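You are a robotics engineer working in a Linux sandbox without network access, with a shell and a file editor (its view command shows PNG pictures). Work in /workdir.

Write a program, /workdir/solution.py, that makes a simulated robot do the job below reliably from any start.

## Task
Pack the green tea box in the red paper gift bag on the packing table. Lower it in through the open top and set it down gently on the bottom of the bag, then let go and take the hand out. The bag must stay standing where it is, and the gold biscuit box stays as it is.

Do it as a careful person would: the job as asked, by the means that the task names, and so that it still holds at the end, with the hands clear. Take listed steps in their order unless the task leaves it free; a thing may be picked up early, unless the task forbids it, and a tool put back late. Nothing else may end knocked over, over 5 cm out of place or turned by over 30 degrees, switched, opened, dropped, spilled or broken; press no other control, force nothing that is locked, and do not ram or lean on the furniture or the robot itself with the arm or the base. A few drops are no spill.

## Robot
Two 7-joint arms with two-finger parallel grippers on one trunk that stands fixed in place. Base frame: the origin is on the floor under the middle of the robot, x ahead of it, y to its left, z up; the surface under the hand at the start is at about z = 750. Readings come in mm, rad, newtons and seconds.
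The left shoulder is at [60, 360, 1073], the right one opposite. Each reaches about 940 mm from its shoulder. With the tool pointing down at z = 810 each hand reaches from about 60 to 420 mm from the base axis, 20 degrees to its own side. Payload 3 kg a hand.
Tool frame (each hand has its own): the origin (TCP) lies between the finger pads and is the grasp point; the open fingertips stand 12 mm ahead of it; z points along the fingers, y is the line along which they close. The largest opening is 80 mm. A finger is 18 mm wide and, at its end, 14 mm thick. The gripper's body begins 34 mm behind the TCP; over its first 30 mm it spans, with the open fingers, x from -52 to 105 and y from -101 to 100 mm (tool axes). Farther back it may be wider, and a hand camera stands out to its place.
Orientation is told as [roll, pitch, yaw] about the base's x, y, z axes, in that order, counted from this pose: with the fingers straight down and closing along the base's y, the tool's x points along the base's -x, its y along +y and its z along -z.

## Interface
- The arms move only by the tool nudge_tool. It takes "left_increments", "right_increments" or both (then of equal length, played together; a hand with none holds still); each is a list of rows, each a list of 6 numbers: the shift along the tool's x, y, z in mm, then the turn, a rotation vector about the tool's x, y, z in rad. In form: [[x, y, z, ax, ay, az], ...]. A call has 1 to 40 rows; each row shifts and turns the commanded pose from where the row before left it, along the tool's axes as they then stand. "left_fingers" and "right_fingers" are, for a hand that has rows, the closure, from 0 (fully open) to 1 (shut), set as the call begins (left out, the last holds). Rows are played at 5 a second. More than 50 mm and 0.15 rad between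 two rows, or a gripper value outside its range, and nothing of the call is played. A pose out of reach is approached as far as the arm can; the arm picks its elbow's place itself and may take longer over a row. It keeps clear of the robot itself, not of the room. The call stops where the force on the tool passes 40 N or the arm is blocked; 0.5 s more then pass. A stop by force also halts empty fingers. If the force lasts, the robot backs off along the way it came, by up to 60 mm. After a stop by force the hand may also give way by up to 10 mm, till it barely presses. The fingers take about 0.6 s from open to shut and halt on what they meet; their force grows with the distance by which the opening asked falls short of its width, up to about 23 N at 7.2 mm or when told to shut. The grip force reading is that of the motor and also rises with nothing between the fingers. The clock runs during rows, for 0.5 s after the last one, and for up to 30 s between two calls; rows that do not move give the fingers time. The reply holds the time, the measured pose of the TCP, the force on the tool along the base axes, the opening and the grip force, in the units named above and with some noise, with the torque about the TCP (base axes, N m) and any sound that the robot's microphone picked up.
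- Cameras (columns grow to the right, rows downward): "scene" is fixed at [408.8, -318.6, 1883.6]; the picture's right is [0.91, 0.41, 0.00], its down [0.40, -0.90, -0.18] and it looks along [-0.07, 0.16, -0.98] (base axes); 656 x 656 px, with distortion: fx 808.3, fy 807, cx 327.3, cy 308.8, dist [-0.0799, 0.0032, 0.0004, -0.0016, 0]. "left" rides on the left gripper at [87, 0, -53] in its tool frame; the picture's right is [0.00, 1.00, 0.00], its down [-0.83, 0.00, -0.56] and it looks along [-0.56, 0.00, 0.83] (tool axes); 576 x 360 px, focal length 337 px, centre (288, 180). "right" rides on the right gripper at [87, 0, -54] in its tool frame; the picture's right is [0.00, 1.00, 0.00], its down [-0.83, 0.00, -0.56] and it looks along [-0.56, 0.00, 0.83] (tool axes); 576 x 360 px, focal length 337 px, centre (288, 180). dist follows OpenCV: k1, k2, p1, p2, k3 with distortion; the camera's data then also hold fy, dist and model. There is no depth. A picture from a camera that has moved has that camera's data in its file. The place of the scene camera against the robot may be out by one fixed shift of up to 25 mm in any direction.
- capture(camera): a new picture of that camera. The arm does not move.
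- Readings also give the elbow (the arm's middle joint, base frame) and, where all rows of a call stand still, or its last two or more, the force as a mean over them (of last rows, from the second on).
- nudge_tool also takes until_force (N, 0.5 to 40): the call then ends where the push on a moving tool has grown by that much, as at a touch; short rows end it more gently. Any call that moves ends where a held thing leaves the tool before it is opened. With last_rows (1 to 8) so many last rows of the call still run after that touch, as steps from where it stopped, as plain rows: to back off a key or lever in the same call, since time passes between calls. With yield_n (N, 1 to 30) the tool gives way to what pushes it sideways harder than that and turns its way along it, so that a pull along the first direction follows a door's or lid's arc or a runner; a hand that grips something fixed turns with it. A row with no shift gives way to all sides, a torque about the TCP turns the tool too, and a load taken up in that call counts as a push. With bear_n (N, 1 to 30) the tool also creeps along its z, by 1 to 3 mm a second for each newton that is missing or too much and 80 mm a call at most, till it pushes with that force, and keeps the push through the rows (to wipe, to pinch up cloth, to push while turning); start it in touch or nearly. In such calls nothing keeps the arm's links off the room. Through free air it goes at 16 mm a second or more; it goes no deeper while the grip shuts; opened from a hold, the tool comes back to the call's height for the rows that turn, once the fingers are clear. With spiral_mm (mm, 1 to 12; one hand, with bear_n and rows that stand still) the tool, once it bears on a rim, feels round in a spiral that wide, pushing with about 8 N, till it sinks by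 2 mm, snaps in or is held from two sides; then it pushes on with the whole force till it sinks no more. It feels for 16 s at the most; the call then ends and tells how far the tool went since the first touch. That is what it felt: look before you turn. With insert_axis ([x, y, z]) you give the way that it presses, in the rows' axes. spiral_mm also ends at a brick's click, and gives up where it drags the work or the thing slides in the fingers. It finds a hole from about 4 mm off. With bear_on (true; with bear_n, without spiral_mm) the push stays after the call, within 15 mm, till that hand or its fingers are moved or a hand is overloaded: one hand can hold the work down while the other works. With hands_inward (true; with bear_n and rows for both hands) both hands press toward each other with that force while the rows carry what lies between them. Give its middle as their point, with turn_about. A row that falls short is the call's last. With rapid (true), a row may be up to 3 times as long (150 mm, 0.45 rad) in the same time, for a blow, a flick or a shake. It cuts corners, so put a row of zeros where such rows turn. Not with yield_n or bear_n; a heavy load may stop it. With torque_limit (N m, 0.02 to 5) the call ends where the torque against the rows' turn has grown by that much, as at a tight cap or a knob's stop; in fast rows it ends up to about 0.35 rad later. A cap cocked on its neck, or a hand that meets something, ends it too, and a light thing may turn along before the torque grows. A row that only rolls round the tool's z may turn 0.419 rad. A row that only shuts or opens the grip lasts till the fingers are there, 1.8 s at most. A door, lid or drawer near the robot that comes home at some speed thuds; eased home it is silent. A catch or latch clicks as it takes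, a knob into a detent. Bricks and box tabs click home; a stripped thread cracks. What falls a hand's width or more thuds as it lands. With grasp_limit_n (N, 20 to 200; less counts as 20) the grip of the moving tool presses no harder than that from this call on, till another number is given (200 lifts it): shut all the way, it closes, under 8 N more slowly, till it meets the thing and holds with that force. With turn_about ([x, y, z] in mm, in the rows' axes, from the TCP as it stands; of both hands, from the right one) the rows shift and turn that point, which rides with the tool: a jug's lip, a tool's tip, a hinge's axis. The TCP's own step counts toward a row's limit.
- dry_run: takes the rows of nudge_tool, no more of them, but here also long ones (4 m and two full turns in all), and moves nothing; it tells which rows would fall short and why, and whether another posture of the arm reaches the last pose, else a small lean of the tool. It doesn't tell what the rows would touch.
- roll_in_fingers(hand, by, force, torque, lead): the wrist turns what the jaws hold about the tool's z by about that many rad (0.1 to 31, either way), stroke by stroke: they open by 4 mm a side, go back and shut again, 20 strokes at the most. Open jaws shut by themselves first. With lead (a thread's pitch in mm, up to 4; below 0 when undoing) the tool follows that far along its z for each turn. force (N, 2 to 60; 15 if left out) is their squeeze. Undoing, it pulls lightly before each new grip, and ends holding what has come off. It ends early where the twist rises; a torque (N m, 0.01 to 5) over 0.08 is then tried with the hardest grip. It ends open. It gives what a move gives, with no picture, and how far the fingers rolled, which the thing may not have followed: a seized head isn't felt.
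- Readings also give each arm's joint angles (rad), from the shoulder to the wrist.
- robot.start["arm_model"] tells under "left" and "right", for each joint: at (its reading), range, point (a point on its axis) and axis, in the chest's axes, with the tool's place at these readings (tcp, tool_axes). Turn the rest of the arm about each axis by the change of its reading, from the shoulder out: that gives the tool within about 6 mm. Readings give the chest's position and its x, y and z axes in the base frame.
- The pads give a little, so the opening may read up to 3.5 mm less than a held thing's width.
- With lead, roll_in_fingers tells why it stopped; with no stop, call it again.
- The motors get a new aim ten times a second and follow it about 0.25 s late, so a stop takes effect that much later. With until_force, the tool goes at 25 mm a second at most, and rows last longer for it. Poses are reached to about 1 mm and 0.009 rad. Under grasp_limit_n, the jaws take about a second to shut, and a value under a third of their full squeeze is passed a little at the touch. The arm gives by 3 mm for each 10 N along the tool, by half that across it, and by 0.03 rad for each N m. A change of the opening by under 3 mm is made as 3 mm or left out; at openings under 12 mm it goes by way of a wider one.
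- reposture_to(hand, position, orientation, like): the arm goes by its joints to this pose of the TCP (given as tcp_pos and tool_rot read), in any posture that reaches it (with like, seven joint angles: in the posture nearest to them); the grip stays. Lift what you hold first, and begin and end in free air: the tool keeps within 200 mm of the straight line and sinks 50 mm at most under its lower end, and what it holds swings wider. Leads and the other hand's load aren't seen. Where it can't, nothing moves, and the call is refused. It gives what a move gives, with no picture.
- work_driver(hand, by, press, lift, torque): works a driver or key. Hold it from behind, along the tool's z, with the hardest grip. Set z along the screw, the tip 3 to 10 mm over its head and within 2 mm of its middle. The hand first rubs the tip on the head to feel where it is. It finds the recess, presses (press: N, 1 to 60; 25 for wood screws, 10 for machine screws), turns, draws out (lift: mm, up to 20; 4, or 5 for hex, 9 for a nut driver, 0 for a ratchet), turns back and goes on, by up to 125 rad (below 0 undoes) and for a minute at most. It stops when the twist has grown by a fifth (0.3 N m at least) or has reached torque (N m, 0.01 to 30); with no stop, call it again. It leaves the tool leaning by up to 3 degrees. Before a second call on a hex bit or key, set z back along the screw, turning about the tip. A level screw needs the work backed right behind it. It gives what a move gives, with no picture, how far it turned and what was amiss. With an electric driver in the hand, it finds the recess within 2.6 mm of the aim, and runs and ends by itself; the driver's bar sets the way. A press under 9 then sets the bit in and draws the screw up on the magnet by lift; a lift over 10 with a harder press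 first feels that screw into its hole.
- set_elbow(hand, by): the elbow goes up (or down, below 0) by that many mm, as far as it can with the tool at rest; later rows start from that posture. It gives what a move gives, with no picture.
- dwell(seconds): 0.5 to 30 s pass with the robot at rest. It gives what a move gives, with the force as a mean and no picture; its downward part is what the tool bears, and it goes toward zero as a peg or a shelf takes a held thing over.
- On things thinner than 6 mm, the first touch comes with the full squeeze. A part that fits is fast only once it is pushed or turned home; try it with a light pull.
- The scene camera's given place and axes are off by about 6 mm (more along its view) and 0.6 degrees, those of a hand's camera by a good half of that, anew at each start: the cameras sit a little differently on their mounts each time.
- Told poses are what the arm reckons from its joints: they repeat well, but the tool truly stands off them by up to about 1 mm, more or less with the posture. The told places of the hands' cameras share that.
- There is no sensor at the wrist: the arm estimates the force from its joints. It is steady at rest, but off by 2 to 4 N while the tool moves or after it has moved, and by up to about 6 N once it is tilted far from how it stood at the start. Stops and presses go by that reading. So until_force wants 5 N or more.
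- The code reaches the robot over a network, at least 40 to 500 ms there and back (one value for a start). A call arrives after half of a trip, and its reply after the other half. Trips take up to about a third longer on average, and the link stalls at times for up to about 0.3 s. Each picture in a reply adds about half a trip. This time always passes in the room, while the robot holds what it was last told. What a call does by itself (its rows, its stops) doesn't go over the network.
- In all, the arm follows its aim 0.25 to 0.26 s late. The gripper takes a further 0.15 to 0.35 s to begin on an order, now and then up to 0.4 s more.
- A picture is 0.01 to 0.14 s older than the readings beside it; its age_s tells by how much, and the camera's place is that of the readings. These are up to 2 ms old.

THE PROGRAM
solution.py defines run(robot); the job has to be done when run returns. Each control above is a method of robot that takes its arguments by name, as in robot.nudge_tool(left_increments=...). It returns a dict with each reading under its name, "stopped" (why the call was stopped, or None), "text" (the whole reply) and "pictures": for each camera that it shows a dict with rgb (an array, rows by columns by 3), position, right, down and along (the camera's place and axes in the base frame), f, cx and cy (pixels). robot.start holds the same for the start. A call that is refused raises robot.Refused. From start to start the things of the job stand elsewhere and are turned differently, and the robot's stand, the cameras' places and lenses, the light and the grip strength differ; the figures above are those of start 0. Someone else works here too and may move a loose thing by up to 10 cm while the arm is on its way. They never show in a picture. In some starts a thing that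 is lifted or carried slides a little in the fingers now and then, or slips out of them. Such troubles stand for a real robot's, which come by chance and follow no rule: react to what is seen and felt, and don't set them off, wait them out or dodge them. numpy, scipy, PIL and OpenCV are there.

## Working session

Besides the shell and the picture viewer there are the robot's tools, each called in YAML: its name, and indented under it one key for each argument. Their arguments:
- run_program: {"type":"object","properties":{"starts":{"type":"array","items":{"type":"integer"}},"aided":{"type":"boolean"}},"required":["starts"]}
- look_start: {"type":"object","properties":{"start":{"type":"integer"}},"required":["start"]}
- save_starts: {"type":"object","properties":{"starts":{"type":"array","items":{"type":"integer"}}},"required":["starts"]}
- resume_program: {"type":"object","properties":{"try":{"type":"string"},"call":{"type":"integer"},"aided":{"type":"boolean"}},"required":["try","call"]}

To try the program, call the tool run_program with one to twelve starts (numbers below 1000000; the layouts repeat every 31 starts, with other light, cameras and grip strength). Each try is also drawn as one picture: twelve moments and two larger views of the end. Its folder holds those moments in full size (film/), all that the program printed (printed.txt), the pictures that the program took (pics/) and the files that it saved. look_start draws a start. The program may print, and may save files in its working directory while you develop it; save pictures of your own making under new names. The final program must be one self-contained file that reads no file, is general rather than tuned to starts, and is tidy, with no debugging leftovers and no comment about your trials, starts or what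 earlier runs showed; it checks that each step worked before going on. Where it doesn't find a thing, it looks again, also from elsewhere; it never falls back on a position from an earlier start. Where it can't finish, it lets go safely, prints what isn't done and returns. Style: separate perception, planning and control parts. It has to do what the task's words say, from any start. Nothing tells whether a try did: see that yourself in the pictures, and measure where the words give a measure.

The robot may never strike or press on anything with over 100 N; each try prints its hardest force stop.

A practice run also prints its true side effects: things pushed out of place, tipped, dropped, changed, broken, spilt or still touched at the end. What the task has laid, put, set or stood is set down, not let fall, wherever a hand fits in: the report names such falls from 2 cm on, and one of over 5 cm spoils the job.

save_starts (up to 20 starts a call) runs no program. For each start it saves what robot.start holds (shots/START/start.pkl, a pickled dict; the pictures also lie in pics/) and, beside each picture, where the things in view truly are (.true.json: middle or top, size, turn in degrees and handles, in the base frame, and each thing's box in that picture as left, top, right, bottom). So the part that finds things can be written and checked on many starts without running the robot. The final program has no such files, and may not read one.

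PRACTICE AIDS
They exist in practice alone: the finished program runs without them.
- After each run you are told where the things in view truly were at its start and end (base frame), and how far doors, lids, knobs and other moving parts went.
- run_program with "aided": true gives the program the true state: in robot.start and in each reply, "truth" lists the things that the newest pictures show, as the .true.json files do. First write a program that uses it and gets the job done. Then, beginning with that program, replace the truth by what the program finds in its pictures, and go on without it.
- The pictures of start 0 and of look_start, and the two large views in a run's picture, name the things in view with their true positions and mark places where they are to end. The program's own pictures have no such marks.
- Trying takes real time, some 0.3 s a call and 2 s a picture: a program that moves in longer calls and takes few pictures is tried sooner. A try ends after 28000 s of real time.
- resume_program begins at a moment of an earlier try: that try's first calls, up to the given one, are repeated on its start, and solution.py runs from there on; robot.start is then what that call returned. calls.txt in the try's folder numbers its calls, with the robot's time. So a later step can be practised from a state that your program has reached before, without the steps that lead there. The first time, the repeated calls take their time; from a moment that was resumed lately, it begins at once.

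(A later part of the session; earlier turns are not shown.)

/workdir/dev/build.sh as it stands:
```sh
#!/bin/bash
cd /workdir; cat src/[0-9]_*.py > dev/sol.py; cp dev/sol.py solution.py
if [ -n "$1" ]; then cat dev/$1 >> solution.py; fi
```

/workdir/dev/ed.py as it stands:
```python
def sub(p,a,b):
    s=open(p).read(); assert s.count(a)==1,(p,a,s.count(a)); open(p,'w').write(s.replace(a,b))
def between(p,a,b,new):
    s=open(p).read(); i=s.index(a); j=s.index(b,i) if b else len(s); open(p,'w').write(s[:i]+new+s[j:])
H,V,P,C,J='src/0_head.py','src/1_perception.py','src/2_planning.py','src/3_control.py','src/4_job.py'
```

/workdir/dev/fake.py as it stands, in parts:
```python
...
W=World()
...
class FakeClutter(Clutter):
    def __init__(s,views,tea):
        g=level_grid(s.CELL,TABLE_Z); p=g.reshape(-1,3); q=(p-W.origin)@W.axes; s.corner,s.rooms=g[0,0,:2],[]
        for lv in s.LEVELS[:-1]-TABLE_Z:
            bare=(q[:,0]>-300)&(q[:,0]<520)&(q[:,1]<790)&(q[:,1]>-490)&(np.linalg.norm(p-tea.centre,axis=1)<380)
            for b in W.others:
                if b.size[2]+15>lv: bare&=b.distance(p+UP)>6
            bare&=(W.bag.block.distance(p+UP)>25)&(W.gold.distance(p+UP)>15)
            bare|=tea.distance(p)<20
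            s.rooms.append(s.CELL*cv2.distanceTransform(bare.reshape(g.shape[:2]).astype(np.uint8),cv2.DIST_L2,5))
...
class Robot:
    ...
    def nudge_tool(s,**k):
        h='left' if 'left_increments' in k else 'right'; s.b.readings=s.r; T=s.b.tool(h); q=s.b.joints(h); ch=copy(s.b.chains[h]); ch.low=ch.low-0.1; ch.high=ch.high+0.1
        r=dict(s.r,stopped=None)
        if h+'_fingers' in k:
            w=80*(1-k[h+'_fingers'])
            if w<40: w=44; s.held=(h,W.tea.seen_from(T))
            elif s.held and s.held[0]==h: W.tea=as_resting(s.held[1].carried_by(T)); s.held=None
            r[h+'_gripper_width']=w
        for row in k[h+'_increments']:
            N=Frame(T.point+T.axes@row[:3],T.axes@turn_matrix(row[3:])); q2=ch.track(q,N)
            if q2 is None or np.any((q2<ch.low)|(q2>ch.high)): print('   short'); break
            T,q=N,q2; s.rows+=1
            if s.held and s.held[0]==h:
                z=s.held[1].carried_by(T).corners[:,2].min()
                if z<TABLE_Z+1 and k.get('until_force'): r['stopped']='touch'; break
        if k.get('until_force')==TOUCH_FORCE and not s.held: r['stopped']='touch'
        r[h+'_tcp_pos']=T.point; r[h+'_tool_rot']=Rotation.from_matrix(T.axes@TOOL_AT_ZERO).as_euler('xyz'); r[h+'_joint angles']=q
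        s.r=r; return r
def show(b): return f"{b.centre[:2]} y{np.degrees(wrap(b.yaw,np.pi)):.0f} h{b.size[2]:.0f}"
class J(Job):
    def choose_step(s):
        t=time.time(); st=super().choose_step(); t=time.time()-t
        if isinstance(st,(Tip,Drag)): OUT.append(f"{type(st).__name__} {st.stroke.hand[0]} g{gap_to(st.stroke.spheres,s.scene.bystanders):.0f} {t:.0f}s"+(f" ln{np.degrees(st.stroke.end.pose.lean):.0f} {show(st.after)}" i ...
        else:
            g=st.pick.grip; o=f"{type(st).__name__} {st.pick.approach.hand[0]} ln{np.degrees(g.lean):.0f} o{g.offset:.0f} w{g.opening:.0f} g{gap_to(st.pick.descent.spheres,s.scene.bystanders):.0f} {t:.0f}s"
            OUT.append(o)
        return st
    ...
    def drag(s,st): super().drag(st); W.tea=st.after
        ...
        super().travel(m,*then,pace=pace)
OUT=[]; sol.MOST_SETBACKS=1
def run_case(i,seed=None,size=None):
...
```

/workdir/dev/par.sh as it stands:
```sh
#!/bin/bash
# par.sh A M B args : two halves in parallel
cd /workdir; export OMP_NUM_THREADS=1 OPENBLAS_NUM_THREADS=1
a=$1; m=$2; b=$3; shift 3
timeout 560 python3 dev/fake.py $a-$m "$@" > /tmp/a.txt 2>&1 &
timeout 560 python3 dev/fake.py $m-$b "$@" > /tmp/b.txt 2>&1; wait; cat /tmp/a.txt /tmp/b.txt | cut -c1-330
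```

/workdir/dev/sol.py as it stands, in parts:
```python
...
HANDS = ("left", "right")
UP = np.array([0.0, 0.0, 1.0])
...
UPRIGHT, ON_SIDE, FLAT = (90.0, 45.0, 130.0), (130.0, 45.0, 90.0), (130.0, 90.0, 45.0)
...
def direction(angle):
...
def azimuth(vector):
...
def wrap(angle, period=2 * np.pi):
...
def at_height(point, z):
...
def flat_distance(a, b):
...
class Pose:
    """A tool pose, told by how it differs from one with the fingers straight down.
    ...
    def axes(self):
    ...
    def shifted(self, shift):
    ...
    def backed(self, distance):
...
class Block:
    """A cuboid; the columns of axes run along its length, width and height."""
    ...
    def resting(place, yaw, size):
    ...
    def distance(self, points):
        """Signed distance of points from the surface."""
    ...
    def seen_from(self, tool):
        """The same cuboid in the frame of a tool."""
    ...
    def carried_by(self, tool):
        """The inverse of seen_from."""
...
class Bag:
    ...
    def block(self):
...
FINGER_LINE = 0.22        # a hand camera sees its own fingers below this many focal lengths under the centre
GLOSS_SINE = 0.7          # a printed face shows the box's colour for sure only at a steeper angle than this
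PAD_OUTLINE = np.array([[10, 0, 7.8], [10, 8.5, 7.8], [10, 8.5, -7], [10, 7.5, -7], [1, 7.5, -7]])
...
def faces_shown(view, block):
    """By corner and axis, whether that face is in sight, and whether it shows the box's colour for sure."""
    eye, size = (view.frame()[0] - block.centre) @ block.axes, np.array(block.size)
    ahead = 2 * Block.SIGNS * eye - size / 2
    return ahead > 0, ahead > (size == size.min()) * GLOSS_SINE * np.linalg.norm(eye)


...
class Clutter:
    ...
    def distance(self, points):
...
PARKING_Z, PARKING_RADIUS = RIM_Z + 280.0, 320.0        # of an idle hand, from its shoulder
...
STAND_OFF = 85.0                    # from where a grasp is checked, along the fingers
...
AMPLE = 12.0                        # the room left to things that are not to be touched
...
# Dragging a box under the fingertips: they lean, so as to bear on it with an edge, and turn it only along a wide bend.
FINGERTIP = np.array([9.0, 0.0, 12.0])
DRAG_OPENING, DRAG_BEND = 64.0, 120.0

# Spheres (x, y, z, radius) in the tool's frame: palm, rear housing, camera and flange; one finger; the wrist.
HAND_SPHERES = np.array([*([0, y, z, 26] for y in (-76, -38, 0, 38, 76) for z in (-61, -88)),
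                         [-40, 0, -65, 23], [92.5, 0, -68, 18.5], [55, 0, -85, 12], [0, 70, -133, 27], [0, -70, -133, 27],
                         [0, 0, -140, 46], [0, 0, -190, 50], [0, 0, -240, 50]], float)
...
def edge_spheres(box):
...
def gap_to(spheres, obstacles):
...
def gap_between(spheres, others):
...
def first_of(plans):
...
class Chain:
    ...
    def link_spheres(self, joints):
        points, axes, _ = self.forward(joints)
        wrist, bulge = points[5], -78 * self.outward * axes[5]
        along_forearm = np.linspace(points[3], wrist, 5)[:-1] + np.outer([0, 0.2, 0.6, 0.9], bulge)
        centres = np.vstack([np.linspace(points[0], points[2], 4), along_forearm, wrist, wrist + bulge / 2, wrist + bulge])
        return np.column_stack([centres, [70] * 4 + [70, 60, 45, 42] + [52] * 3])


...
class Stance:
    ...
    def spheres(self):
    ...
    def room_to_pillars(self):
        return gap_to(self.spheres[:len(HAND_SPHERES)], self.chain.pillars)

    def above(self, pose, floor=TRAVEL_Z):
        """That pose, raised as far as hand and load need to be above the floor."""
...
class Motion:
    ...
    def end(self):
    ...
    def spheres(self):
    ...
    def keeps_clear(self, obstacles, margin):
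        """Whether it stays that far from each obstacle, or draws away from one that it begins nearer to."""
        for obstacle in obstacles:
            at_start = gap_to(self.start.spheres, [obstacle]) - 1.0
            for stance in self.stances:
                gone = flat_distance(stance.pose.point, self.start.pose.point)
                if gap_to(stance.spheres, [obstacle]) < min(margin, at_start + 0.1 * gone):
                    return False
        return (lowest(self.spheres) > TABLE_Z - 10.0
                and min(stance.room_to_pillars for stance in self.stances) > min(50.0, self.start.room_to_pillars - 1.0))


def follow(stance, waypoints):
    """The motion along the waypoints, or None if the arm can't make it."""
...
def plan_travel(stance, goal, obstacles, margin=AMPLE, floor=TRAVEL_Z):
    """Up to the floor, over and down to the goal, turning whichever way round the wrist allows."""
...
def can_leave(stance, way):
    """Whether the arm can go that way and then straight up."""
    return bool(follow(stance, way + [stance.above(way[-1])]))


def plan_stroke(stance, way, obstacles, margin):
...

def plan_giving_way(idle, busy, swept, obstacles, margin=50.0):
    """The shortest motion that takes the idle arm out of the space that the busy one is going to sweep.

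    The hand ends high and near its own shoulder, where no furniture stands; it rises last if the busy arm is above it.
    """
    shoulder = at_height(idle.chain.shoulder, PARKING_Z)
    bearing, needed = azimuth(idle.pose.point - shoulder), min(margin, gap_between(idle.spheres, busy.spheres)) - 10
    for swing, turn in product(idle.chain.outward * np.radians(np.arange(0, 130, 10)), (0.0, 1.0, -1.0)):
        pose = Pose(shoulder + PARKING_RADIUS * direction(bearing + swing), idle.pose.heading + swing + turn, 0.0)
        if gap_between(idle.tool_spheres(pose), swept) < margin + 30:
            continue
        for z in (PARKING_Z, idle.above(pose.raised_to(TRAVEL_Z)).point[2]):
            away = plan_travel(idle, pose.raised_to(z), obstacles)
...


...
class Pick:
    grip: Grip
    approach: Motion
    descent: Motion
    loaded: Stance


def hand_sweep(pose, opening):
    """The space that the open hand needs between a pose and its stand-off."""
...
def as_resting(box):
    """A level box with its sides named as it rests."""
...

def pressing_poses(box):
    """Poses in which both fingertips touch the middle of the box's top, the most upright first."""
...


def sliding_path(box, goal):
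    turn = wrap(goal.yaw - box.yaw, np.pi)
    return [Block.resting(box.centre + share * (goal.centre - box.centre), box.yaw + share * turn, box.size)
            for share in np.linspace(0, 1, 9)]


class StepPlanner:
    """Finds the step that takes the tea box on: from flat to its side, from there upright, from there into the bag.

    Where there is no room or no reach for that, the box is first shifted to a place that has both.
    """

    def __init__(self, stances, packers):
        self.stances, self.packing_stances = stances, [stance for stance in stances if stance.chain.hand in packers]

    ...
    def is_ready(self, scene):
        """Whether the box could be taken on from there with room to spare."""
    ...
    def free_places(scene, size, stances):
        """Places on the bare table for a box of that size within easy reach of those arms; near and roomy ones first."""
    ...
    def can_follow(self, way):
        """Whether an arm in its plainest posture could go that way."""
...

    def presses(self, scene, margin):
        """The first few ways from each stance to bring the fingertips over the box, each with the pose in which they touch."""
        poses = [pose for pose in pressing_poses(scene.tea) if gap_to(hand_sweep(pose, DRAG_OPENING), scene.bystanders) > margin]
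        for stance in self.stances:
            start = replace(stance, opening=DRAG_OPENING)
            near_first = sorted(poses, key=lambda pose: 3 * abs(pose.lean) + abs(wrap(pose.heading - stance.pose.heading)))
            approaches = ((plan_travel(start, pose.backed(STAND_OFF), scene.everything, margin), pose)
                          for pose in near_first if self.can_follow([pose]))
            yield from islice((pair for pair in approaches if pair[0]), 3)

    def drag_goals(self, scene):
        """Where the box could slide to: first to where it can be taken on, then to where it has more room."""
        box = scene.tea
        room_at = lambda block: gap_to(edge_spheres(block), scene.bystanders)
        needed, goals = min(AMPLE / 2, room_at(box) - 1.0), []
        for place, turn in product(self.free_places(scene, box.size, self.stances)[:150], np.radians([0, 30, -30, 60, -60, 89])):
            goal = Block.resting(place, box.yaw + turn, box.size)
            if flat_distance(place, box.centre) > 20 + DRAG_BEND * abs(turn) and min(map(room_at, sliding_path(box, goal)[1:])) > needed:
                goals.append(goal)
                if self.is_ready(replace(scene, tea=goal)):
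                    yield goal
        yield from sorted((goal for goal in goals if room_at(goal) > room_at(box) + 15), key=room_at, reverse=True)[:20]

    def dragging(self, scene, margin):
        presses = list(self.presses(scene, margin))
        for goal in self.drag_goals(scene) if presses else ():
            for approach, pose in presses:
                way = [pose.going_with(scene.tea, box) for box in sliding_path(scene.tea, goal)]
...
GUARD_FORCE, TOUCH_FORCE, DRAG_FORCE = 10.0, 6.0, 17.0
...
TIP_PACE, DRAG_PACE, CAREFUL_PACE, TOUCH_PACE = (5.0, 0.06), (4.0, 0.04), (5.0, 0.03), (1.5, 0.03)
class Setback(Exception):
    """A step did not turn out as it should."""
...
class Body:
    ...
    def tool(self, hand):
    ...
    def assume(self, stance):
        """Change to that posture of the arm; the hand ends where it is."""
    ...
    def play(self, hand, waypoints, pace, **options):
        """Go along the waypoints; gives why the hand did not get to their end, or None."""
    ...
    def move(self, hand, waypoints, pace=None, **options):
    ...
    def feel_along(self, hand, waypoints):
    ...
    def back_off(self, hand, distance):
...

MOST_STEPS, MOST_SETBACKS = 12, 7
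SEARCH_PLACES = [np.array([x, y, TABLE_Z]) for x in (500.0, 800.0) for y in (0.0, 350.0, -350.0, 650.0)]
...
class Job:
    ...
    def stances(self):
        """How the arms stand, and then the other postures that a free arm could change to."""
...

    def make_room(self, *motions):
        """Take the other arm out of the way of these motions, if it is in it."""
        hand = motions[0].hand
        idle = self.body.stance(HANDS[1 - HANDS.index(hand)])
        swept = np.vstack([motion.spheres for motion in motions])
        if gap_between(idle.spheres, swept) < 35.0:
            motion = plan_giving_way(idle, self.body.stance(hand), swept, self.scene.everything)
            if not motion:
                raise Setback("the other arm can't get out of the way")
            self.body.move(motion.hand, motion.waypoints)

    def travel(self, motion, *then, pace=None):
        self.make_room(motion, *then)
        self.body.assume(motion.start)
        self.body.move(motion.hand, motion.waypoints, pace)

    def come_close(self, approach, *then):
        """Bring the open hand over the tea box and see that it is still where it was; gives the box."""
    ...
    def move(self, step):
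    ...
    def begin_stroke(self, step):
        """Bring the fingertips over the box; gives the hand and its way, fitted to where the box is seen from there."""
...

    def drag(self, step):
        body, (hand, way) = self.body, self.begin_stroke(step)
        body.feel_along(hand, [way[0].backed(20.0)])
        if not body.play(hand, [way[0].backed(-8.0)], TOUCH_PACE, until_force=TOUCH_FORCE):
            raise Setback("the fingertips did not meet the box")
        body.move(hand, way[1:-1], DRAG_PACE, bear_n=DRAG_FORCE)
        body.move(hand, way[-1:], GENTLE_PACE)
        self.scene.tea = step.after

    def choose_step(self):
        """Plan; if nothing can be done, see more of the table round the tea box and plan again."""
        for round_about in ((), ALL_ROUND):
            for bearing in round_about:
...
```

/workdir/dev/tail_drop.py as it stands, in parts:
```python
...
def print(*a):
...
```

View /workdir/dev/m.png

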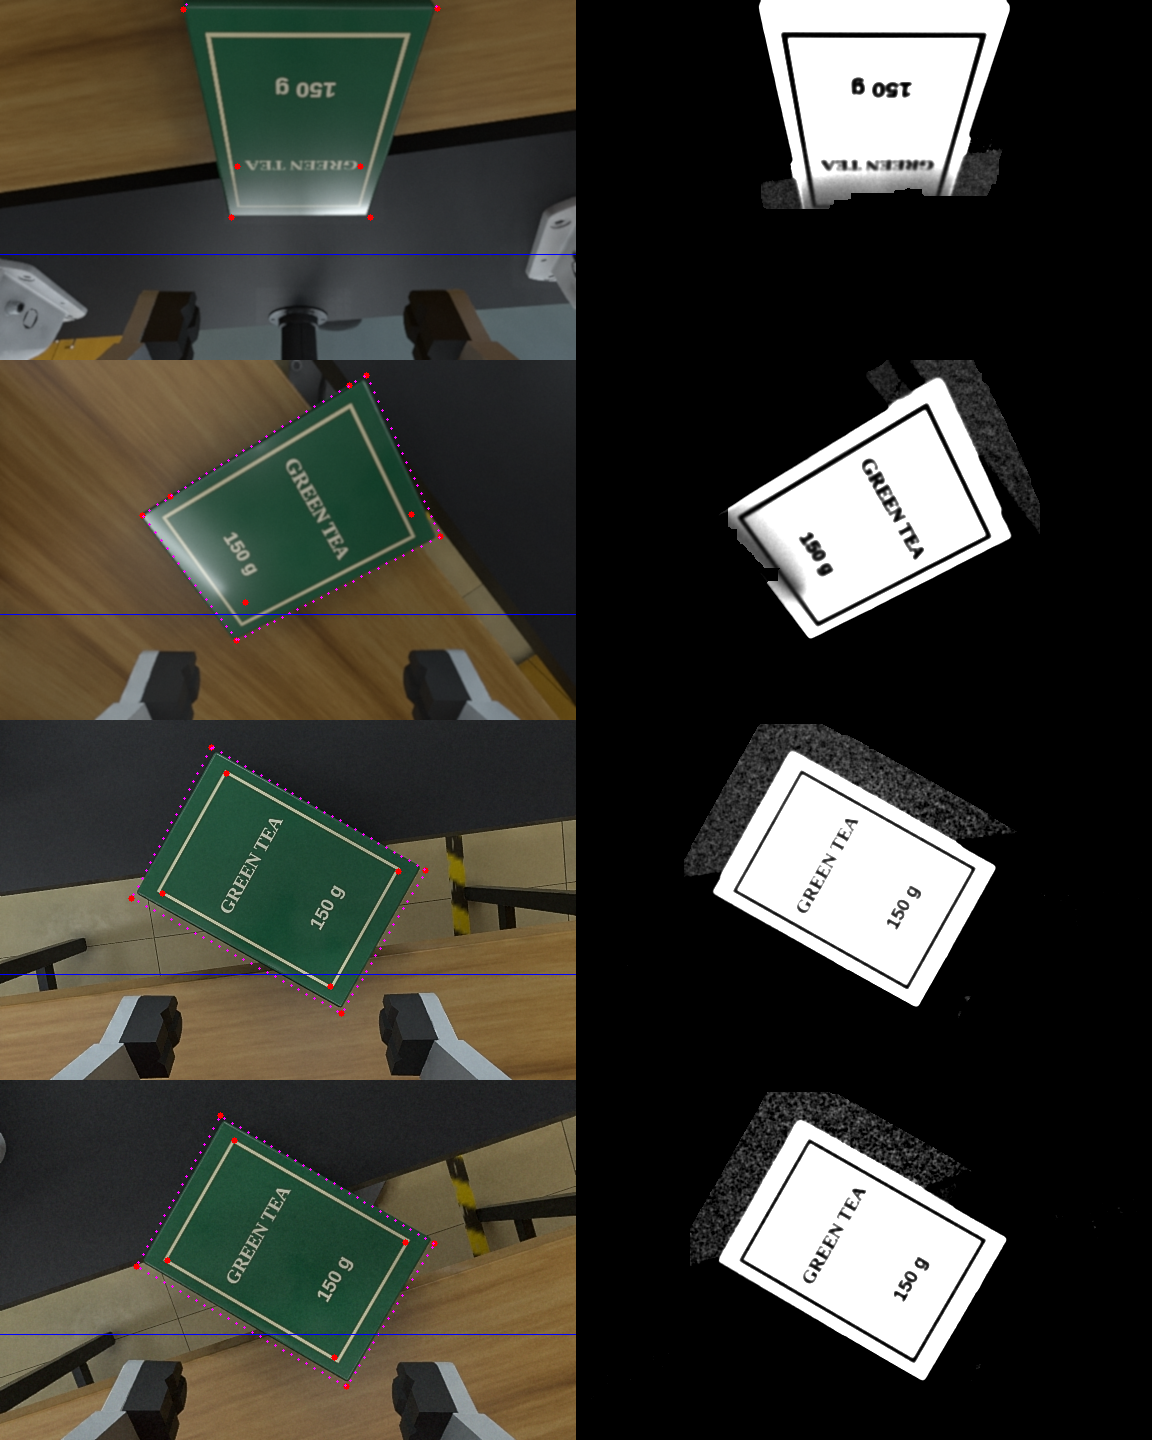

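```bash
cd /workdir; cat > /tmp/e.py <<'EOF'
import sys; sys.path.insert(0,'dev')
from ed import *
sub(V,"# a printed face shows the box's colour for sure only at a steeper angle than this","# an upright printed face mirrors the table unless it is seen more steeply than this")
sub(V,'''    return ahead > 0, ahead > (size == size.min()) * GLOSS_SINE * np.linalg.norm(eye)
''','''    glossy = (size == size.min()) & (np.abs(block.axes[2]) < 0.7)
    return ahead > 0, ahead > glossy * GLOSS_SINE * np.linalg.norm(eye)
''')
sub(P,'''FINGERTIP = np.array([9.0, 0.0, 12.0])
DRAG_OPENING, DRAG_BEND = 64.0, 120.0
''','''FINGERTIP = np.array([9.0, 7.0, 12.0])
DRAG_OPENINGS, DRAG_BEND = (64.0, 30.0), 120.0
''')
sub(P,'''    """Whether the arm can go that way and then straight up."""
    return bool(follow(stance, way + [stance.above(way[-1])]))
''','''    """Whether the arm can go that way and then straight up."""
    motion = follow(stance, way + [stance.above(way[-1])])
    return bool(motion) and motion.keeps_clear([], 0.0)
''')
between(P,'def pressing_poses(box):','def sliding_path','''def pressing_poses(box, opening):
    """Poses in which both fingertips touch the box's top, the most central and upright first."""
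    spots = [box.axes @ [along, across, box.size[2] / 2] for along, across in product((0, 40, -40), (0, 22, -22))]
    for spot, lean, bearing in product(sorted(spots, key=np.linalg.norm), np.radians([15, -15, 30, -30, 45, -45]),
                                       np.radians(np.arange(90, 450, 30))):
        pose = Pose(box.centre + spot, box.yaw + bearing, lean)
        tips = pose.point + np.outer([1, -1], (opening / 2 + FINGERTIP[1]) * pose.axes[:, 1])
        if np.all(box.distance(tips - 10 * UP) < -5.0):
            yield pose.shifted(-pose.axes @ (FINGERTIP * [np.sign(lean), 0, 1]))


''')
sub(P,'''            for share in np.linspace(0, 1, 9)]
''','''            for share in np.linspace(0, 1, 9)]


def can_slide(box, goal, obstacles):
    """Whether the way is long enough for the turn, and leaves room or at least no less than there is."""
    if flat_distance(box.centre, goal.centre) < 20 + DRAG_BEND * abs(wrap(goal.yaw - box.yaw, np.pi)):
        return False
    gaps = (gap_to(edge_spheres(block), obstacles) for block in sliding_path(box, goal))
    needed = min(AMPLE / 2, next(gaps) - 1.0)
    return all(gap > needed for gap in gaps)
''')
between(P,'    def presses(self, scene, margin):','    def dragging','''    def presses(self, scene, margin):
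        """The first few ways from each stance to bring the fingertips over the box, each with the pose in which they touch."""
        fitting = ((opening, pose) for opening in DRAG_OPENINGS for pose in pressing_poses(scene.tea, opening)
                   if gap_to(hand_sweep(pose, opening), scene.bystanders) > margin)
        within_reach = list(islice((press for press in islice(fitting, 300) if self.can_follow(press[1:])), 40))
        for stance in self.stances:
            approaches = ((plan_travel(replace(stance, opening=opening), pose.backed(STAND_OFF), scene.everything, margin), pose)
                          for opening, pose in within_reach)
            yield from islice((pair for pair in approaches if pair[0]), 3)

    def drag_goals(self, scene):
        """Where the box could slide to: best to where it can be taken on, else to one slide short of that, else to more room."""
        box, obstacles, direct, indirect = scene.tea, scene.bystanders, [], []
        for place, turn in product(self.free_places(scene, box.size, self.stances)[:150], np.radians([0, 30, -30, 60, -60, 89])):
            goal = Block.resting(place, box.yaw + turn, box.size)
            if can_slide(box, goal, obstacles):
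                direct.append(goal)
                if self.is_ready(replace(scene, tea=goal)):
                    yield goal
            else:
                indirect.append(goal)
        targets = list(islice((goal for goal in indirect if self.is_ready(replace(scene, tea=goal))), 6))
        yield from islice((goal for goal in direct if any(can_slide(goal, target, obstacles) for target in targets)), 20)
        rooms = {goal: gap_to(edge_spheres(goal), obstacles) for goal in [box] + direct}
        yield from sorted((goal for goal in direct if rooms[goal] > rooms[box] + 15), key=rooms.get, reverse=True)[:20]

''')
between(J,'    def drag(self, step):','    def choose_step','''    def drag(self, step):
        """Bear on the box and slide it; if the fingertips catch on the way, the next step begins from there."""
        body, (hand, way) = self.body, self.begin_stroke(step)
        body.feel_along(hand, [way[0].backed(20.0)])
        if not body.play(hand, [way[0].backed(-8.0)], TOUCH_PACE, until_force=TOUCH_FORCE):
            raise Setback("the fingertips did not meet the box")
        under_hand = self.scene.tea.seen_from(body.tool(hand))
        body.play(hand, way[1:-1], DRAG_PACE, bear_n=DRAG_FORCE)
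        self.scene.tea = as_resting(under_hand.carried_by(body.tool(hand)))
        body.back_off(hand, STAND_OFF)

''')
sub(J,'MOST_STEPS, MOST_SETBACKS = 12, 7','MOST_STEPS, MOST_SETBACKS = 16, 9')
sub(P,'''    approach: Motion
    stroke: Motion
    after: Block


def shifting_grips''','''    approach: Motion
    stroke: Motion
    after: Block


def shifting_grips''')
sub('dev/fake.py','<380)','<480)')
sub('dev/fake.py','distance(p+UP)>25)','distance(p+UP)>5)')
sub('dev/fake.py','sol.MOST_SETBACKS=1','sol.MOST_SETBACKS=int(os.environ.get("SB",2))')
EOF
python3 /tmp/e.py; bash dev/build.sh; bash dev/par.sh 0 16 31 1 f
```

```text
 0 [ 316. -243.] y35 h45: Drag l g12 15s ln-30 [ 310. -270.] y35 h45 | Setback: the fingers did not open. | Drag l g12 14s ln-30 [ 310. -270.] y35 h45 | Setback: the fingers did not open. | Not done: the tea box is not packed in the bag. 36s
 1 [959. 332.] y-34 h45: rep0.6 | Setback: no arm finds a way to take the box into the bag. | Setback: no arm finds a way to take the box into the bag. | Not done: the tea box is not packed in the bag. 116s
 2 [571. -68.] y16 h45: Drag r g24 9s ln15 [640.   0.] y-14 h45 | Tip l g27 4s | Move r ln-45 o45 w70 g39 5s | (up20 d54) | Pack r ln22 o28 w70 g54 5s | OK 32s
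 3 [644. 388.] y-15 h45: Tip l g43 1s | Move l ln-45 o45 w70 g24 1s | (up20 d75) | Pack l ln22 o28 w70 g113 2s | OK 5s
 4 [570. -66.] y36 h45: Drag l g21 10s ln15 [610.  90.] y6 h45 | Tip l g31 3s | Move r ln35 o-45 w70 g7 14s | (up20 d60) | Pack r ln22 o28 w70 g72 6s | OK 40s
   short
 5 [645. 310.] y23 h45: Tip l g9 0s | rep0.7 | Move l ln0 o0 w70 g47 11s | (up20 d37) | Move l ln35 o-45 w70 g28 1s | Setback: a move of the left hand ended early (the arm fell short). | Move l ln35 o-45 w70 g28 1s | (up20 d63) | Pack l ln22 o28 w70 g72 0s | OK 15s
 6 [739.   8.] y28 h45: Drag l g13 5s ln-15 [670.  90.] y-2 h45 | Tip l g43 4s | Move r ln-45 o45 w70 g34 5s | (up20 d104) | Pack r ln22 o28 w70 g46 3s | OK 23s
 7 [318. 205.] y-65 h45: Drag r g15 11s ln-15 [310. 120.] y85 h45 | Drag l g16 11s ln-45 [310. -90.] y25 h45 | Setback: the fingers did not open. | Drag l g16 7s ln15 [ 310. -120.] y55 h45 | rep0.9 | Drag l g23 4s ln-30 [ 340. -270.] y25 h45 | rep1.6 | Drag l g30 5s ln-15 [ 340. -210.] y25 h45 | Tip l g25 1s | Move l ln0 o0 w70 
 8 [367. -26.] y-2 h45: Tip l g48 4s | rep1.3 | Move l ln-35 o45 w70 g29 6s | rep0.6 | (up20 d43) | Pack r ln22 o28 w70 g36 4s | OK 19s
 9 [610.  42.] y22 h45: Drag r g14 7s ln30 [700. 120.] y-8 h45 | Drag r g22 5s ln15 [610.  90.] y-38 h45 | Tip l g32 4s | Move r ln-35 o45 w70 g18 3s | (up150 d236) | Pack r ln22 o28 w70 g66 4s | OK 32s
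10 [857. 425.] y-78 h45: Drag l g26 10s ln15 [700. 570.] y11 h45 | Tip l g18 1s | Move l ln0 o0 w70 g45 17s | (up20 d80) | Move l ln-45 o45 w70 g43 2s | (up150 d68) | Pack l ln22 o28 w70 g46 1s | OK 32s
11 [ 419. -121.] y-73 h45: Drag l g23 6s ln15 [ 340. -150.] y-43 h45 | Tip l g29 3s | Move r ln-45 o45 w70 g53 5s | (up20 d55) | Pack r ln22 o28 w70 g41 4s | OK 24s
12 [446. -96.] y18 h45: Drag r g15 4s ln-30 [340. -30.] y18 h45 | Tip r g37 5s | rep0.6 | Move r ln-45 o45 w70 g34 6s | (up20 d34) | Setback: the other arm can't get out of the way. | Setback: the other arm can't get out of the way. | The hands could not be cleared: the other arm can't get out of the way. | Not done: the tea box
13 [656. 120.] y65 h45: Drag l g30 13s ln15 [700. 210.] y-85 h45 | Drag l g76 8s ln15 [640. 150.] y-55 h45 | Tip l g51 5s | Move r ln-45 o45 w70 g32 4s | Setback: the other arm can't get out of the way. | Move r ln-45 o45 w70 g32 4s | Setback: the other arm can't get out of the way. | Not done: the tea box is not packed in the b
14 [359. -88.] y26 h45: Drag r g14 5s ln15 [340. -30.] y26 h45 | Tip r g21 4s | rep0.8 | Move r ln-45 o45 w70 g43 4s | (up20 d44) | Pack r ln22 o28 w70 g66 4s | rep1.2 | OK 25s
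15 [570.  21.] y-16 h45: Tip l g52 8s | Move r ln-45 o45 w70 g26 4s | (up20 d58) | Pack r ln22 o28 w70 g84 4s | OK 24s
16 [715. 393.] y21 h45: Tip l g43 0s | Move l ln0 o0 w70 g95 23s | (up20 d23) | Move l ln-35 o45 w70 g30 1s | (up20 d63) | Pack l ln22 o28 w70 g125 1s | OK 26s
17 [466. -59.] y10 h45: Drag r g19 3s ln15 [340. -30.] y-20 h45 | Tip l g32 4s | Move r ln0 o0 w70 g19 4s | (up20 d53) | Move l ln-45 o45 w70 g46 14s | (up20 d50) | Setback: the other arm can't get out of the way. | Setback: the other arm can't get out of the way. | The hands could not be cleared: the other arm can't get out of 
18 [548. -27.] y12 h45: Drag r g42 10s ln15 [610.  30.] y42 h45 | Tip r g25 2s | Move l ln-55 o45 w70 g67 11s | (up20 d52) | Pack r ln22 o28 w70 g101 3s | OK 35s
19 [574. 400.] y-7 h45: Tip l g13 1s | Move l ln-45 o45 w70 g28 2s | (up341 d76) | Pack l ln22 o28 w70 g111 1s | OK 4s
20 [ 285. -153.] y-35 h45: Drag r g21 7s ln15 [340.   0.] y-5 h45 | Drag r g32 7s ln15 [340. -30.] y-5 h45 | Tip l g34 2s | rep1.1 | Move r ln-45 o45 w70 g15 7s | (up150 d55) | Pack r ln22 o28 w70 g86 6s | rep0.1 | OK 37s
21 [404. 232.] y-25 h45: Drag l g13 5s ln15 [520. 270.] y-55 h45 | rep0.8 | Tip l g27 1s | Move l ln-45 o45 w70 g40 2s | (up341 d40) | Pack l ln22 o28 w70 g53 1s | OK 10s
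22 [709.  70.] y33 h45: Drag r g37 8s ln15 [640.  90.] y33 h45 | Tip r g14 2s | Move l ln-35 o45 w70 g26 11s | (up20 d24) | Pack r ln22 o28 w70 g20 4s | OK 36s
23 [533. -33.] y74 h45: Drag r g16 8s ln-30 [400. -30.] y44 h45 | Tip r g23 4s | Move r ln-45 o45 w70 g33 4s | (up20 d26) | Pack r ln22 o28 w70 g87 2s | OK 25s
24 [468. 189.] y64 h45: Drag l g18 4s ln30 [340.  90.] y4 h45 | Tip r g36 1s | Move r ln0 o0 w70 g83 2s | (up20 d12) | Move l ln-45 o45 w70 g54 2s | (up20 d93) | Pack r ln22 o28 w70 g46 1s | OK 11s
25 [330. 182.] y72 h45: Drag r g15 9s ln15 [310. 270.] y-78 h45 | Drag l g29 12s ln-45 [340. 600.] y72 h45 | Drag l g52 8s ln15 [340. 690.] y42 h45 | Drag l g52 18s ln15 [340. 600.] y72 h45 | Drag l g67 10s ln-15 [340. 690.] y42 h45 | Tip l g18 1s | Move l ln0 o0 w70 g43 10s | (up20 d54) | Move l ln-45 o45 w70 g43 3s | (up341 d7
26 [360. -88.] y17 h45: Drag r g22 6s ln-30 [340.  60.] y17 h45 | Tip r g33 5s | Move r ln-35 o45 w70 g49 6s | (up150 d43) | Pack r ln22 o28 w70 g62 5s | OK 29s
27 [289. -77.] y5 h45: Drag r g20 6s ln15 [340.   0.] y-25 h45 | Tip l g24 4s | Move r ln0 o0 w70 g37 3s | (up20 d13) | Move r ln-45 o45 w70 g33 5s | (up20 d70) | Pack r ln22 o28 w70 g64 4s | OK 27s
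28 [639. 658.] y-22 h45: Drag l g14 30s ln15 [670. 540.] y-52 h45 | Drag l g14 43s ln15 [640. 690.] y8 h45 | Drag l g48 34s ln15 [700. 600.] y8 h45 | Drag l g37 21s ln15 [610. 660.] y8 h45 | Tip l g18 1s | rep0.1 | Move l ln-55 o45 w70 g15 4s | (up20 d59) | Pack l ln22 o28 w70 g76 1s | OK 136s
29 [646. -32.] y-2 h45: Tip l g15 3s | Move r ln-35 o45 w70 g7 8s | (up20 d43) | Pack r ln22 o28 w70 g32 4s | OK 21s
30 [505. -41.] y-17 h45: Drag r g20 6s ln-15 [340. -30.] y-17 h45 | Tip l g33 4s | Move r ln0 o0 w70 g47 4s | (up20 d52) | Move r ln-45 o45 w70 g52 4s | (up150 d51) | Pack r ln22 o28 w70 g72 4s | OK 27s
```

```bash
cd /workdir; sed -i 's/if w<40: w=44/if w<1: w=44/' dev/fake.py; cat > dev/t_way.py <<'EOF'
import sys; sys.path.insert(0,'dev')
import fake
from fake import *
_g=sol.plan_giving_way
def g(idle,busy,swept,obstacles,margin=50.0):
    r=_g(idle,busy,swept,obstacles,margin)
    if r: return r
    D=cdist(idle.spheres[:,:3],swept[:,:3])-idle.spheres[:,3:]-swept[:,3]; i,j=np.unravel_index(D.argmin(),D.shape)
    print(OUT); print('idle',idle.chain.hand,idle.pose.point,np.degrees([idle.pose.heading,idle.pose.lean]),np.round(idle.joints,2).tolist(),'busy',busy.pose.point,np.degrees([busy.pose.heading,busy.pose.lean]),'gap now',gap_between(idle.spheres,busy.spheres))
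    print(' nearest',i-len(idle.spheres),idle.spheres[i],swept[j],D.min())
    shoulder=at_height(idle.chain.shoulder,PARKING_Z); bearing=azimuth(idle.pose.point-shoulder)
    for swing in idle.chain.outward*np.radians(np.arange(0,130,20)):
        pose=Pose(shoulder+PARKING_RADIUS*direction(bearing+swing),idle.pose.heading+swing,0.0); m=plan_travel(idle,pose,obstacles)
        if m:
            D=cdist(m.end.spheres[:,:3],swept[:,:3])-m.end.spheres[:,3:]-swept[:,3]; i,j=np.unravel_index(D.argmin(),D.shape)
        print('  ',pose.point,m and (round(gap_between(m.end.spheres,swept)),i-len(idle.spheres),swept[j],round(gap_between(m.spheres,busy.spheres))))
    raise KeyError
sol.plan_giving_way=g
for i in map(int,sys.argv[3:]):
    try: run_case(i,int(sys.argv[1]),{'u':UPRIGHT,'s':ON_SIDE,'f':FLAT}[sys.argv[2]])
    except KeyError: pass
EOF
(python3 dev/t_way.py 1 f 12 17 > /tmp/a.txt & python3 dev/t_way.py 1 f 13; wait; cat /tmp/a.txt)
```

```text
['Drag l g30 13s ln15 [700. 210.] y-85 h45', 'Drag l g76 8s ln15 [640. 150.] y-55 h45', 'Tip l g51 5s', 'Move r ln-45 o45 w70 g32 4s']
idle left [ 361.  252. 1326.] [135.   0.] [2.64, 0.79, -2.69, 2.01, 0.33, 1.86, -0.86] busy [ 529.   73. 1154.] [ 35. -26.] gap now 130.54530871737296
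 nearest -23 [ 397.  283. 1322.    7.] [ 395.  274. 1290.   50.] -23.900675704829894
   [ 361.  252. 1326.] (-24, np.int64(-23), array([ 395.,  274., 1290.,   50.]), 131)
   [ 380.  362. 1326.] None
   [ 360.  471. 1326.] None
   [ 304.  567. 1326.] None
   [ 218.  638. 1326.] None
   [ 114.  675. 1326.] None
   [   2.  675. 1326.] None
['Drag r g15 7s ln-30 [340. -30.] y18 h45', 'Tip r g37 5s', 'rep0.6', 'Move r ln-45 o45 w70 g34 5s', '(up20 d34)']
idle left [ 378.  399. 1326.] [115.   0.] [0.85, -0.83, -0.5, 1.99, -0.38, 1.89, -0.76] busy [315. 139. 920.] [108.  45.] gap now 11.422415535784097
 nearest -11 [  60.  360. 1073.   70.] [ 158.  279. 1063.   52.] 5.286522855037759
   [ 378.  399. 1326.] (5, np.int64(-11), array([ 158.,  279., 1063.,   52.]), 11)
   [ 345.  505. 1326.] (5, np.int64(-11), array([ 158.,  279., 1063.,   52.]), 11)
   [ 278.  594. 1326.] (5, np.int64(-11), array([ 158.,  279., 1063.,   52.]), 11)
   [ 185.  654. 1326.] (5, np.int64(-11), array([ 158.,  279., 1063.,   52.]), 11)
   [  77.  679. 1326.] (5, np.int64(-11), array([ 158.,  279., 1063.,   52.]), 11)
   [ -33.  666. 1326.] (5, np.int64(-11), array([ 158.,  279., 1063.,   52.]), 11)
   [-132.  616. 1326.] (5, np.int64(-11), array([ 158.,  279., 1063.,   52.]), 11)
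['Drag r g19 6s ln15 [340. -30.] y-20 h45', 'Tip l g32 4s', 'Move r ln0 o0 w70 g19 4s', '(up20 d53)', 'Move l ln-45 o45 w70 g46 12s', '(up20 d50)']
idle right [ 265. -114. 1326.] [25. -0.] [0.2, -0.74, 0.37, 2.01, 0.26, 1.82, -3.03] busy [ 312. -108.  920.] [-110.   45.] gap now 33.39233647306526
 nearest -11 [  60. -360. 1073.   70.] [ 149. -240. 1064.   52.] 27.762156300473094
   [ 265. -114. 1326.] (28, np.int64(-11), array([ 149., -240., 1064.,   52.]), 33)
   [ 336. -199. 1326.] (28, np.int64(-11), array([ 149., -240., 1064.,   52.]), 33)
   [ 375. -303. 1326.] (28, np.int64(-11), array([ 149., -240., 1064.,   52.]), 33)
   [ 375. -415. 1326.] (28, np.int64(-11), array([ 149., -240., 1064.,   52.]), 33)
   [ 337. -519. 1326.] (28, np.int64(-11), array([ 149., -240., 1064.,   52.]), 33)
   [ 266. -605. 1326.] (28, np.int64(-11), array([ 149., -240., 1064.,   52.]), 33)
   [ 170. -660. 1326.] (28, np.int64(-11), array([ 149., -240., 1064.,   52.]), 33)
```

```bash
cd /workdir; cat > /tmp/e.py <<'EOF'
import sys; sys.path.insert(0,'dev')
from ed import *
sub(P,'''        centres = np.vstack([np.linspace(points[0], points[2], 4), along_forearm, wrist, wrist + bulge / 2, wrist + bulge])
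        return np.column_stack([centres, [70] * 4 + [70, 60, 45, 42] + [52] * 3])
''','''        centres = np.vstack([np.linspace(points[0], points[2], 4)[1:], along_forearm, wrist, wrist + bulge / 2, wrist + bulge])
        return np.column_stack([centres, [70] * 3 + [70, 60, 45, 42] + [52] * 3])
''')
sub(P,'''        return gap_to(self.spheres[:len(HAND_SPHERES)], self.chain.pillars)
''','''        """What is left over the room that hand and wrist need from them."""
        hand, wrist = self.spheres[:len(HAND_SPHERES)], self.spheres[-3:]
        return min(gap_to(hand, self.chain.pillars) - 50.0, gap_to(wrist, self.chain.pillars) - 10.0)
''')
sub(P,'min(50.0, self.start.room_to_pillars - 1.0)','min(0.0, self.start.room_to_pillars - 1.0)')
sub(P,'def plan_giving_way(idle, busy, swept, obstacles, margin=50.0):','def plan_giving_way(idle, busy, swept, obstacles, margin):')
between(J,'    def make_room(self','    def travel','''    def make_room(self, *motions):
        """Take the other arm out of the way of these motions, if it is in it."""
        busy, other = self.body.stance(motions[0].hand), HANDS[1 - HANDS.index(motions[0].hand)]
        swept = np.vstack([motion.spheres for motion in motions])
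        gap = gap_between(self.body.stance(other).spheres, swept)
        if gap > 35.0:
            return
        postures = [stance for stance in self.stances() if stance.chain.hand == other]
        motion = first_of(plan_giving_way(idle, busy, swept, self.scene.everything, margin)
                          for margin in (50.0, 15.0) if margin > gap for idle in postures)
        if motion:
            self.body.assume(motion.start)
            self.body.move(other, motion.waypoints)
        elif gap < 0:
            raise Setback("the other arm can't get out of the way")

''')
EOF
python3 /tmp/e.py; bash dev/build.sh; bash dev/par.sh 0 16 31 2 f
```

```text
 0 [275. -27.] y-83 h45: Drag r g13 6s ln15 [340. 270.] y37 h45 | Tip r g26 4s | rep0.7 | Move r ln35 o-45 w70 g27 1s | (up20 d30) | Pack r ln22 o28 w70 g77 1s | OK 17s
16 [557. 356.] y-2 h45: Drag l g25 11s ln15 [610. 420.] y-32 h45 | Tip l g31 1s | Move l ln0 o0 w70 g56 10s | (up20 d40) | Move l ln-45 o45 w70 g19 4s | rep0.6 | (up20 d51) | Pack l ln22 o28 w70 g95 1s | OK 29s
17 [ 302. -314.] y19 h45: Drag r g7 10s ln-45 [370. -30.] y79 h45 | Tip l g44 5s | rep0.6 | Move r ln-45 o45 w70 g28 5s | (up20 d64) | Pack r ln22 o28 w70 g58 3s | OK 30s
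18 [573. 106.] y49 h45: Drag r g34 5s ln15 [670. 150.] y19 h45 | Tip l g31 7s | Move r ln35 o-45 w70 g14 10s | (up20 d170) | Pack r ln22 o28 w70 g15 4s | OK 34s
19 [520. 329.] y-2 h45: Drag l g16 10s ln30 [580. 420.] y-32 h45 | Tip l g28 0s | Move l ln-45 o45 w70 g39 2s | (up341 d40) | Pack l ln22 o28 w70 g99 1s | OK 15s
20 [ 314. -201.] y-69 h45: Drag r g17 9s ln-30 [340.   0.] y-9 h45 | Tip l g34 4s | rep1.3 | Move r ln-45 o45 w70 g28 7s | (up150 d89) | Pack r ln22 o28 w70 g88 3s | rep1.2 | OK 30s
21 [619. 311.] y89 h45: Drag l g18 12s ln15 [670. 450.] y29 h45 | Tip l g28 1s | Move l ln0 o0 w70 g57 5s | (up20 d71) | Move l ln-45 o45 w70 g45 7s | rep0.5 | (up150 d282) | Pack r ln22 o28 w70 g56 1s | OK 27s
22 [ 672. -108.] y-12 h45: Drag l g19 5s ln30 [640.   0.] y-12 h45 | Tip l g21 2s | Move r ln-45 o45 w70 g56 5s | (up20 d52) | Pack r ln22 o28 w70 g83 5s | OK 25s
23 [483. -55.] y80 h45: Drag r g17 5s ln-15 [340.   0.] y-40 h45 | Tip l g17 3s | Move r ln-35 o45 w70 g62 4s | (up20 d29) | Pack r ln22 o28 w70 g100 5s | OK 23s
24 [359.  18.] y58 h45: Drag r g22 4s ln-15 [ 340. -150.] y-2 h45 | Tip l g34 1s | rep0.9 | Move l ln-35 o45 w70 g8 1s | (up20 d18) | Pack l ln22 o28 w70 g57 1s | OK 9s
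25 [440. 309.] y-88 h45: Drag l g12 24s ln-30 [340. 600.] y-88 h45 | rep0.5 | Drag l g58 11s ln15 [340. 540.] y-88 h45 | Drag l g57 10s ln-15 [340. 690.] y32 h45 | Tip l g28 1s | rep1.5 | Move l ln0 o0 w70 g44 5s | (up20 d43) | Move l ln-35 o45 w70 g22 1s | (up20 d51) | Pack l ln22 o28 w70 g89 1s | OK 54s
26 [ 326. -149.] y19 h45: Tip l g27 4s | rep1.2 | Move r ln0 o0 w70 g36 5s | (up20 d74) | Move r ln-45 o45 w70 g31 4s | (up20 d1) | Pack r ln22 o28 w70 g46 3s | OK 23s
27 [357. -63.] y-31 h45: Tip l g17 4s | Move r ln-45 o45 w70 g53 4s | (up20 d12) | Pack r ln22 o28 w70 g44 5s | OK 20s
28 [557. 637.] y-16 h45: Drag l g13 8s ln15 [640. 660.] y14 h45 | Tip l g15 1s | Move l ln-55 o45 w70 g21 53s | rep1.1 | (up150 d38) | Pack l ln22 o28 w70 g71 1s | OK 65s
29 [699. -58.] y6 h45: Drag r g20 4s ln15 [670.  60.] y6 h45 | Tip l g47 3s | Move r ln-45 o45 w70 g15 4s | (up20 d63) | Pack r ln22 o28 w70 g49 4s | OK 23s
30 [644.  29.] y1 h45: Drag r g16 6s ln-15 [640. 120.] y1 h45 | Tip l g20 3s | Move r ln-35 o45 w70 g16 5s | (up20 d98) | Pack r ln22 o28 w70 g73 4s | OK 25s
```

```bash
cd /workdir; export OMP_NUM_THREADS=1 OPENBLAS_NUM_THREADS=1; cat > dev/t_prof.py <<'EOF'
import sys,signal,cProfile,pstats; sys.path.insert(0,'dev')
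from fake import *
def stop(*a): raise KeyError
signal.signal(signal.SIGALRM,stop); signal.alarm(int(sys.argv[4]))
p=cProfile.Profile(); p.enable()
try: run_case(int(sys.argv[1]),int(sys.argv[2]),{'u':UPRIGHT,'s':ON_SIDE,'f':FLAT}[sys.argv[3]])
except KeyError: print(show(W.tea),OUT)
p.disable(); pstats.Stats(p).sort_stats('cumtime').print_stats(45)
EOF
(timeout 500 python3 dev/fake.py 2-16 2 f > /tmp/a.txt 2>&1 &  python3 dev/t_prof.py 1 2 f 200 | cut -c1-150; wait; cut -c1-330 /tmp/a.txt)
```

```text
[730. 314.] y-22 h90 ['rep0.6', 'Drag l g20 16s ln15 [700. 240.] y-22 h45', 'Tip l g19 5s', 'rep2.0']
         140407429 function calls (140399263 primitive calls) in 198.481 seconds

   Ordered by: cumulative time
   List reduced from 439 to 45 due to restriction <45>

   ncalls  tottime  percall  cumtime  percall filename:lineno(function)
       10    0.000    0.000  300.903   30.090 /workdir/dev/sol.py:1099(<genexpr>)
        3    0.000    0.000  221.078   73.693 /workdir/dev/fake.py:68(choose_step)
        1    0.000    0.000  200.000  200.000 /workdir/dev/sol.py:1654(run)
        3    0.000    0.000  193.747   64.582 /workdir/dev/sol.py:1629(choose_step)
        3    0.000    0.000  183.290   61.097 /workdir/dev/sol.py:1096(next_step)
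        5    0.000    0.000  178.621   35.724 /workdir/dev/sol.py:660(first_of)
     26/7    0.000    0.000  178.621   25.517 {built-in method builtins.next}
       86    0.001    0.000  176.677    2.054 /workdir/dev/sol.py:1101(is_ready)
1465/1335    0.008    0.000  169.798    0.127 {built-in method builtins.any}
        4    0.002    0.001  167.982   41.995 /workdir/dev/sol.py:1145(moving)
        2    0.000    0.000  167.448   83.724 /workdir/dev/sol.py:1153(shifting)
     3975    1.060    0.000  164.223    0.041 /workdir/dev/sol.py:798(plan_travel)
      575    0.007    0.000  147.199    0.256 /workdir/dev/sol.py:1131(<genexpr>)
    23667    1.287    0.000  146.907    0.006 /workdir/dev/sol.py:775(follow)
    10006    0.018    0.000  145.647    0.015 /workdir/dev/sol.py:1130(<genexpr>)
       83    0.004    0.000  145.408    1.752 /workdir/dev/sol.py:1127(picks)
     9444    0.049    0.000  145.379    0.015 /workdir/dev/sol.py:911(plan_pick)
   168060    9.773    0.000  140.646    0.001 /workdir/dev/sol.py:697(track)
   550269   38.089    0.000   72.422    0.000 /workdir/dev/sol.py:687(forward)
  6756984   48.035    0.000   48.035    0.000 {Rodrigues}
  6209706    4.105    0.000   47.525    0.000 /workdir/dev/sol.py:50(turn_matrix)
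  1178738    4.937    0.000   40.123    0.000 /workdir/dev/sol.py:93(axes)
    27478    0.093    0.000   28.480    0.001 /workdir/dev/sol.py:906(hand_fits)
   381621    4.126    0.000   21.379    0.000 /workdir/dev/sol.py:642(hand_spheres)
    29536    0.358    0.000   21.132    0.001 /workdir/dev/sol.py:901(hand_sweep)
       36    0.024    0.001   20.253    0.563 /workdir/dev/sol.py:1133(endings)
        4    0.000    0.000   18.314    4.578 /workdir/dev/sol.py:1488(choose_hands)
        4    0.000    0.000   18.156    4.539 /workdir/dev/sol.py:997(packing_hands)
       30    0.000    0.000   18.155    0.605 /workdir/dev/sol.py:1001(<genexpr>)
       22    0.006    0.000   18.154    0.825 /workdir/dev/sol.py:977(plan_packing)
    19183    0.021    0.000   17.780    0.001 /workdir/dev/sol.py:1142(<genexpr>)
  1216534    2.217    0.000   17.096    0.000 /workdir/dev/sol.py:46(yaw_matrix)
   171712    0.497    0.000   14.281    0.000 /workdir/dev/sol.py:740(above)
   174713    0.171    0.000   11.635    0.000 /workdir/dev/sol.py:725(tool_spheres)
        1    0.000    0.000   10.406   10.406 /workdir/dev/sol.py:1209(dragging)
       10    0.000    0.000   10.057    1.006 /workdir/dev/sol.py:1183(presses)
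    46595    0.053    0.000    9.071    0.000 /workdir/dev/sol.py:652(gap_to)
56916/48924    0.087    0.000    9.032    0.000 {built-in method builtins.min}
   158947    0.368    0.000    8.935    0.000 /workdir/dev/sol.py:653(<genexpr>)
   210440    0.411    0.000    8.807    0.000 /workdir/dev/sol.py:108(backed)
       16    0.000    0.000    8.619    0.539 /workdir/dev/sol.py:1191(<genexpr>)
      180    0.002    0.000    8.619    0.048 /workdir/dev/sol.py:1189(<genexpr>)


 2 [391. -48.] y-48 h45: Drag r g25 6s ln15 [ 340. -120.] y-48 h45 | Tip r g27 4s | Move r ln-45 o45 w70 g58 4s | (up20 d63) | Pack r ln22 o28 w70 g31 4s | OK 24s
 3 [576. 209.] y-4 h45: Drag l g9 40s ln15 [580. 300.] y-4 h45 | rep0.7 | Tip l g36 1s | rep1.0 | Move l ln-35 o45 w70 g18 1s | (up20 d41) | Pack l ln22 o28 w70 g88 1s | OK 43s
 4 [498.   1.] y-71 h45: Tip l g42 4s | Move r ln-45 o45 w70 g46 3s | (up20 d29) | Pack r ln22 o28 w70 g61 4s | OK 18s
 5 [520. 328.] y38 h45: Drag l g19 6s ln30 [640. 420.] y38 h45 | Tip l g14 1s | rep0.7 | Move l ln0 o0 w70 g73 8s | (up20 d11) | Move l ln-45 o45 w70 g107 4s | Setback: there is no room to put the box down. | (up20 d0) | Move l ln-45 o45 w70 g107 4s | Setback: there is no room to put the box down. | (up20 d0) | Not done: the tea
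 6 [648.  47.] y-66 h45: Tip l g57 2s | Move r ln-45 o45 w70 g46 3s | (up20 d35) | Pack r ln22 o28 w70 g67 4s | OK 17s
 7 [349. 329.] y14 h45: Drag l g16 5s ln15 [340. 630.] y14 h45 | rep0.6 | Tip l g40 83s | rep0.8 | Move l ln-45 o45 w70 g28 0s | (up20 d69) | Pack l ln22 o28 w70 g89 1s | OK 90s
 8 [377. -55.] y5 h45: Tip r g45 4s | rep0.8 | Move r ln-45 o45 w70 g14 4s | (up20 d22) | Pack r ln22 o28 w70 g86 2s | OK 16s
 9 [647.  39.] y4 h45: Drag l g22 7s ln30 [700. 120.] y4 h45 | Tip l g13 4s | Move r ln-35 o45 w70 g28 5s | (up150 d262) | Pack r ln22 o28 w70 g68 6s | OK 31s
10 [654. 255.] y37 h45: Setback: no arm finds a way to take the box into the bag. | Setback: no arm finds a way to take the box into the bag. | Not done: the tea box is not packed in the bag. 213s
```

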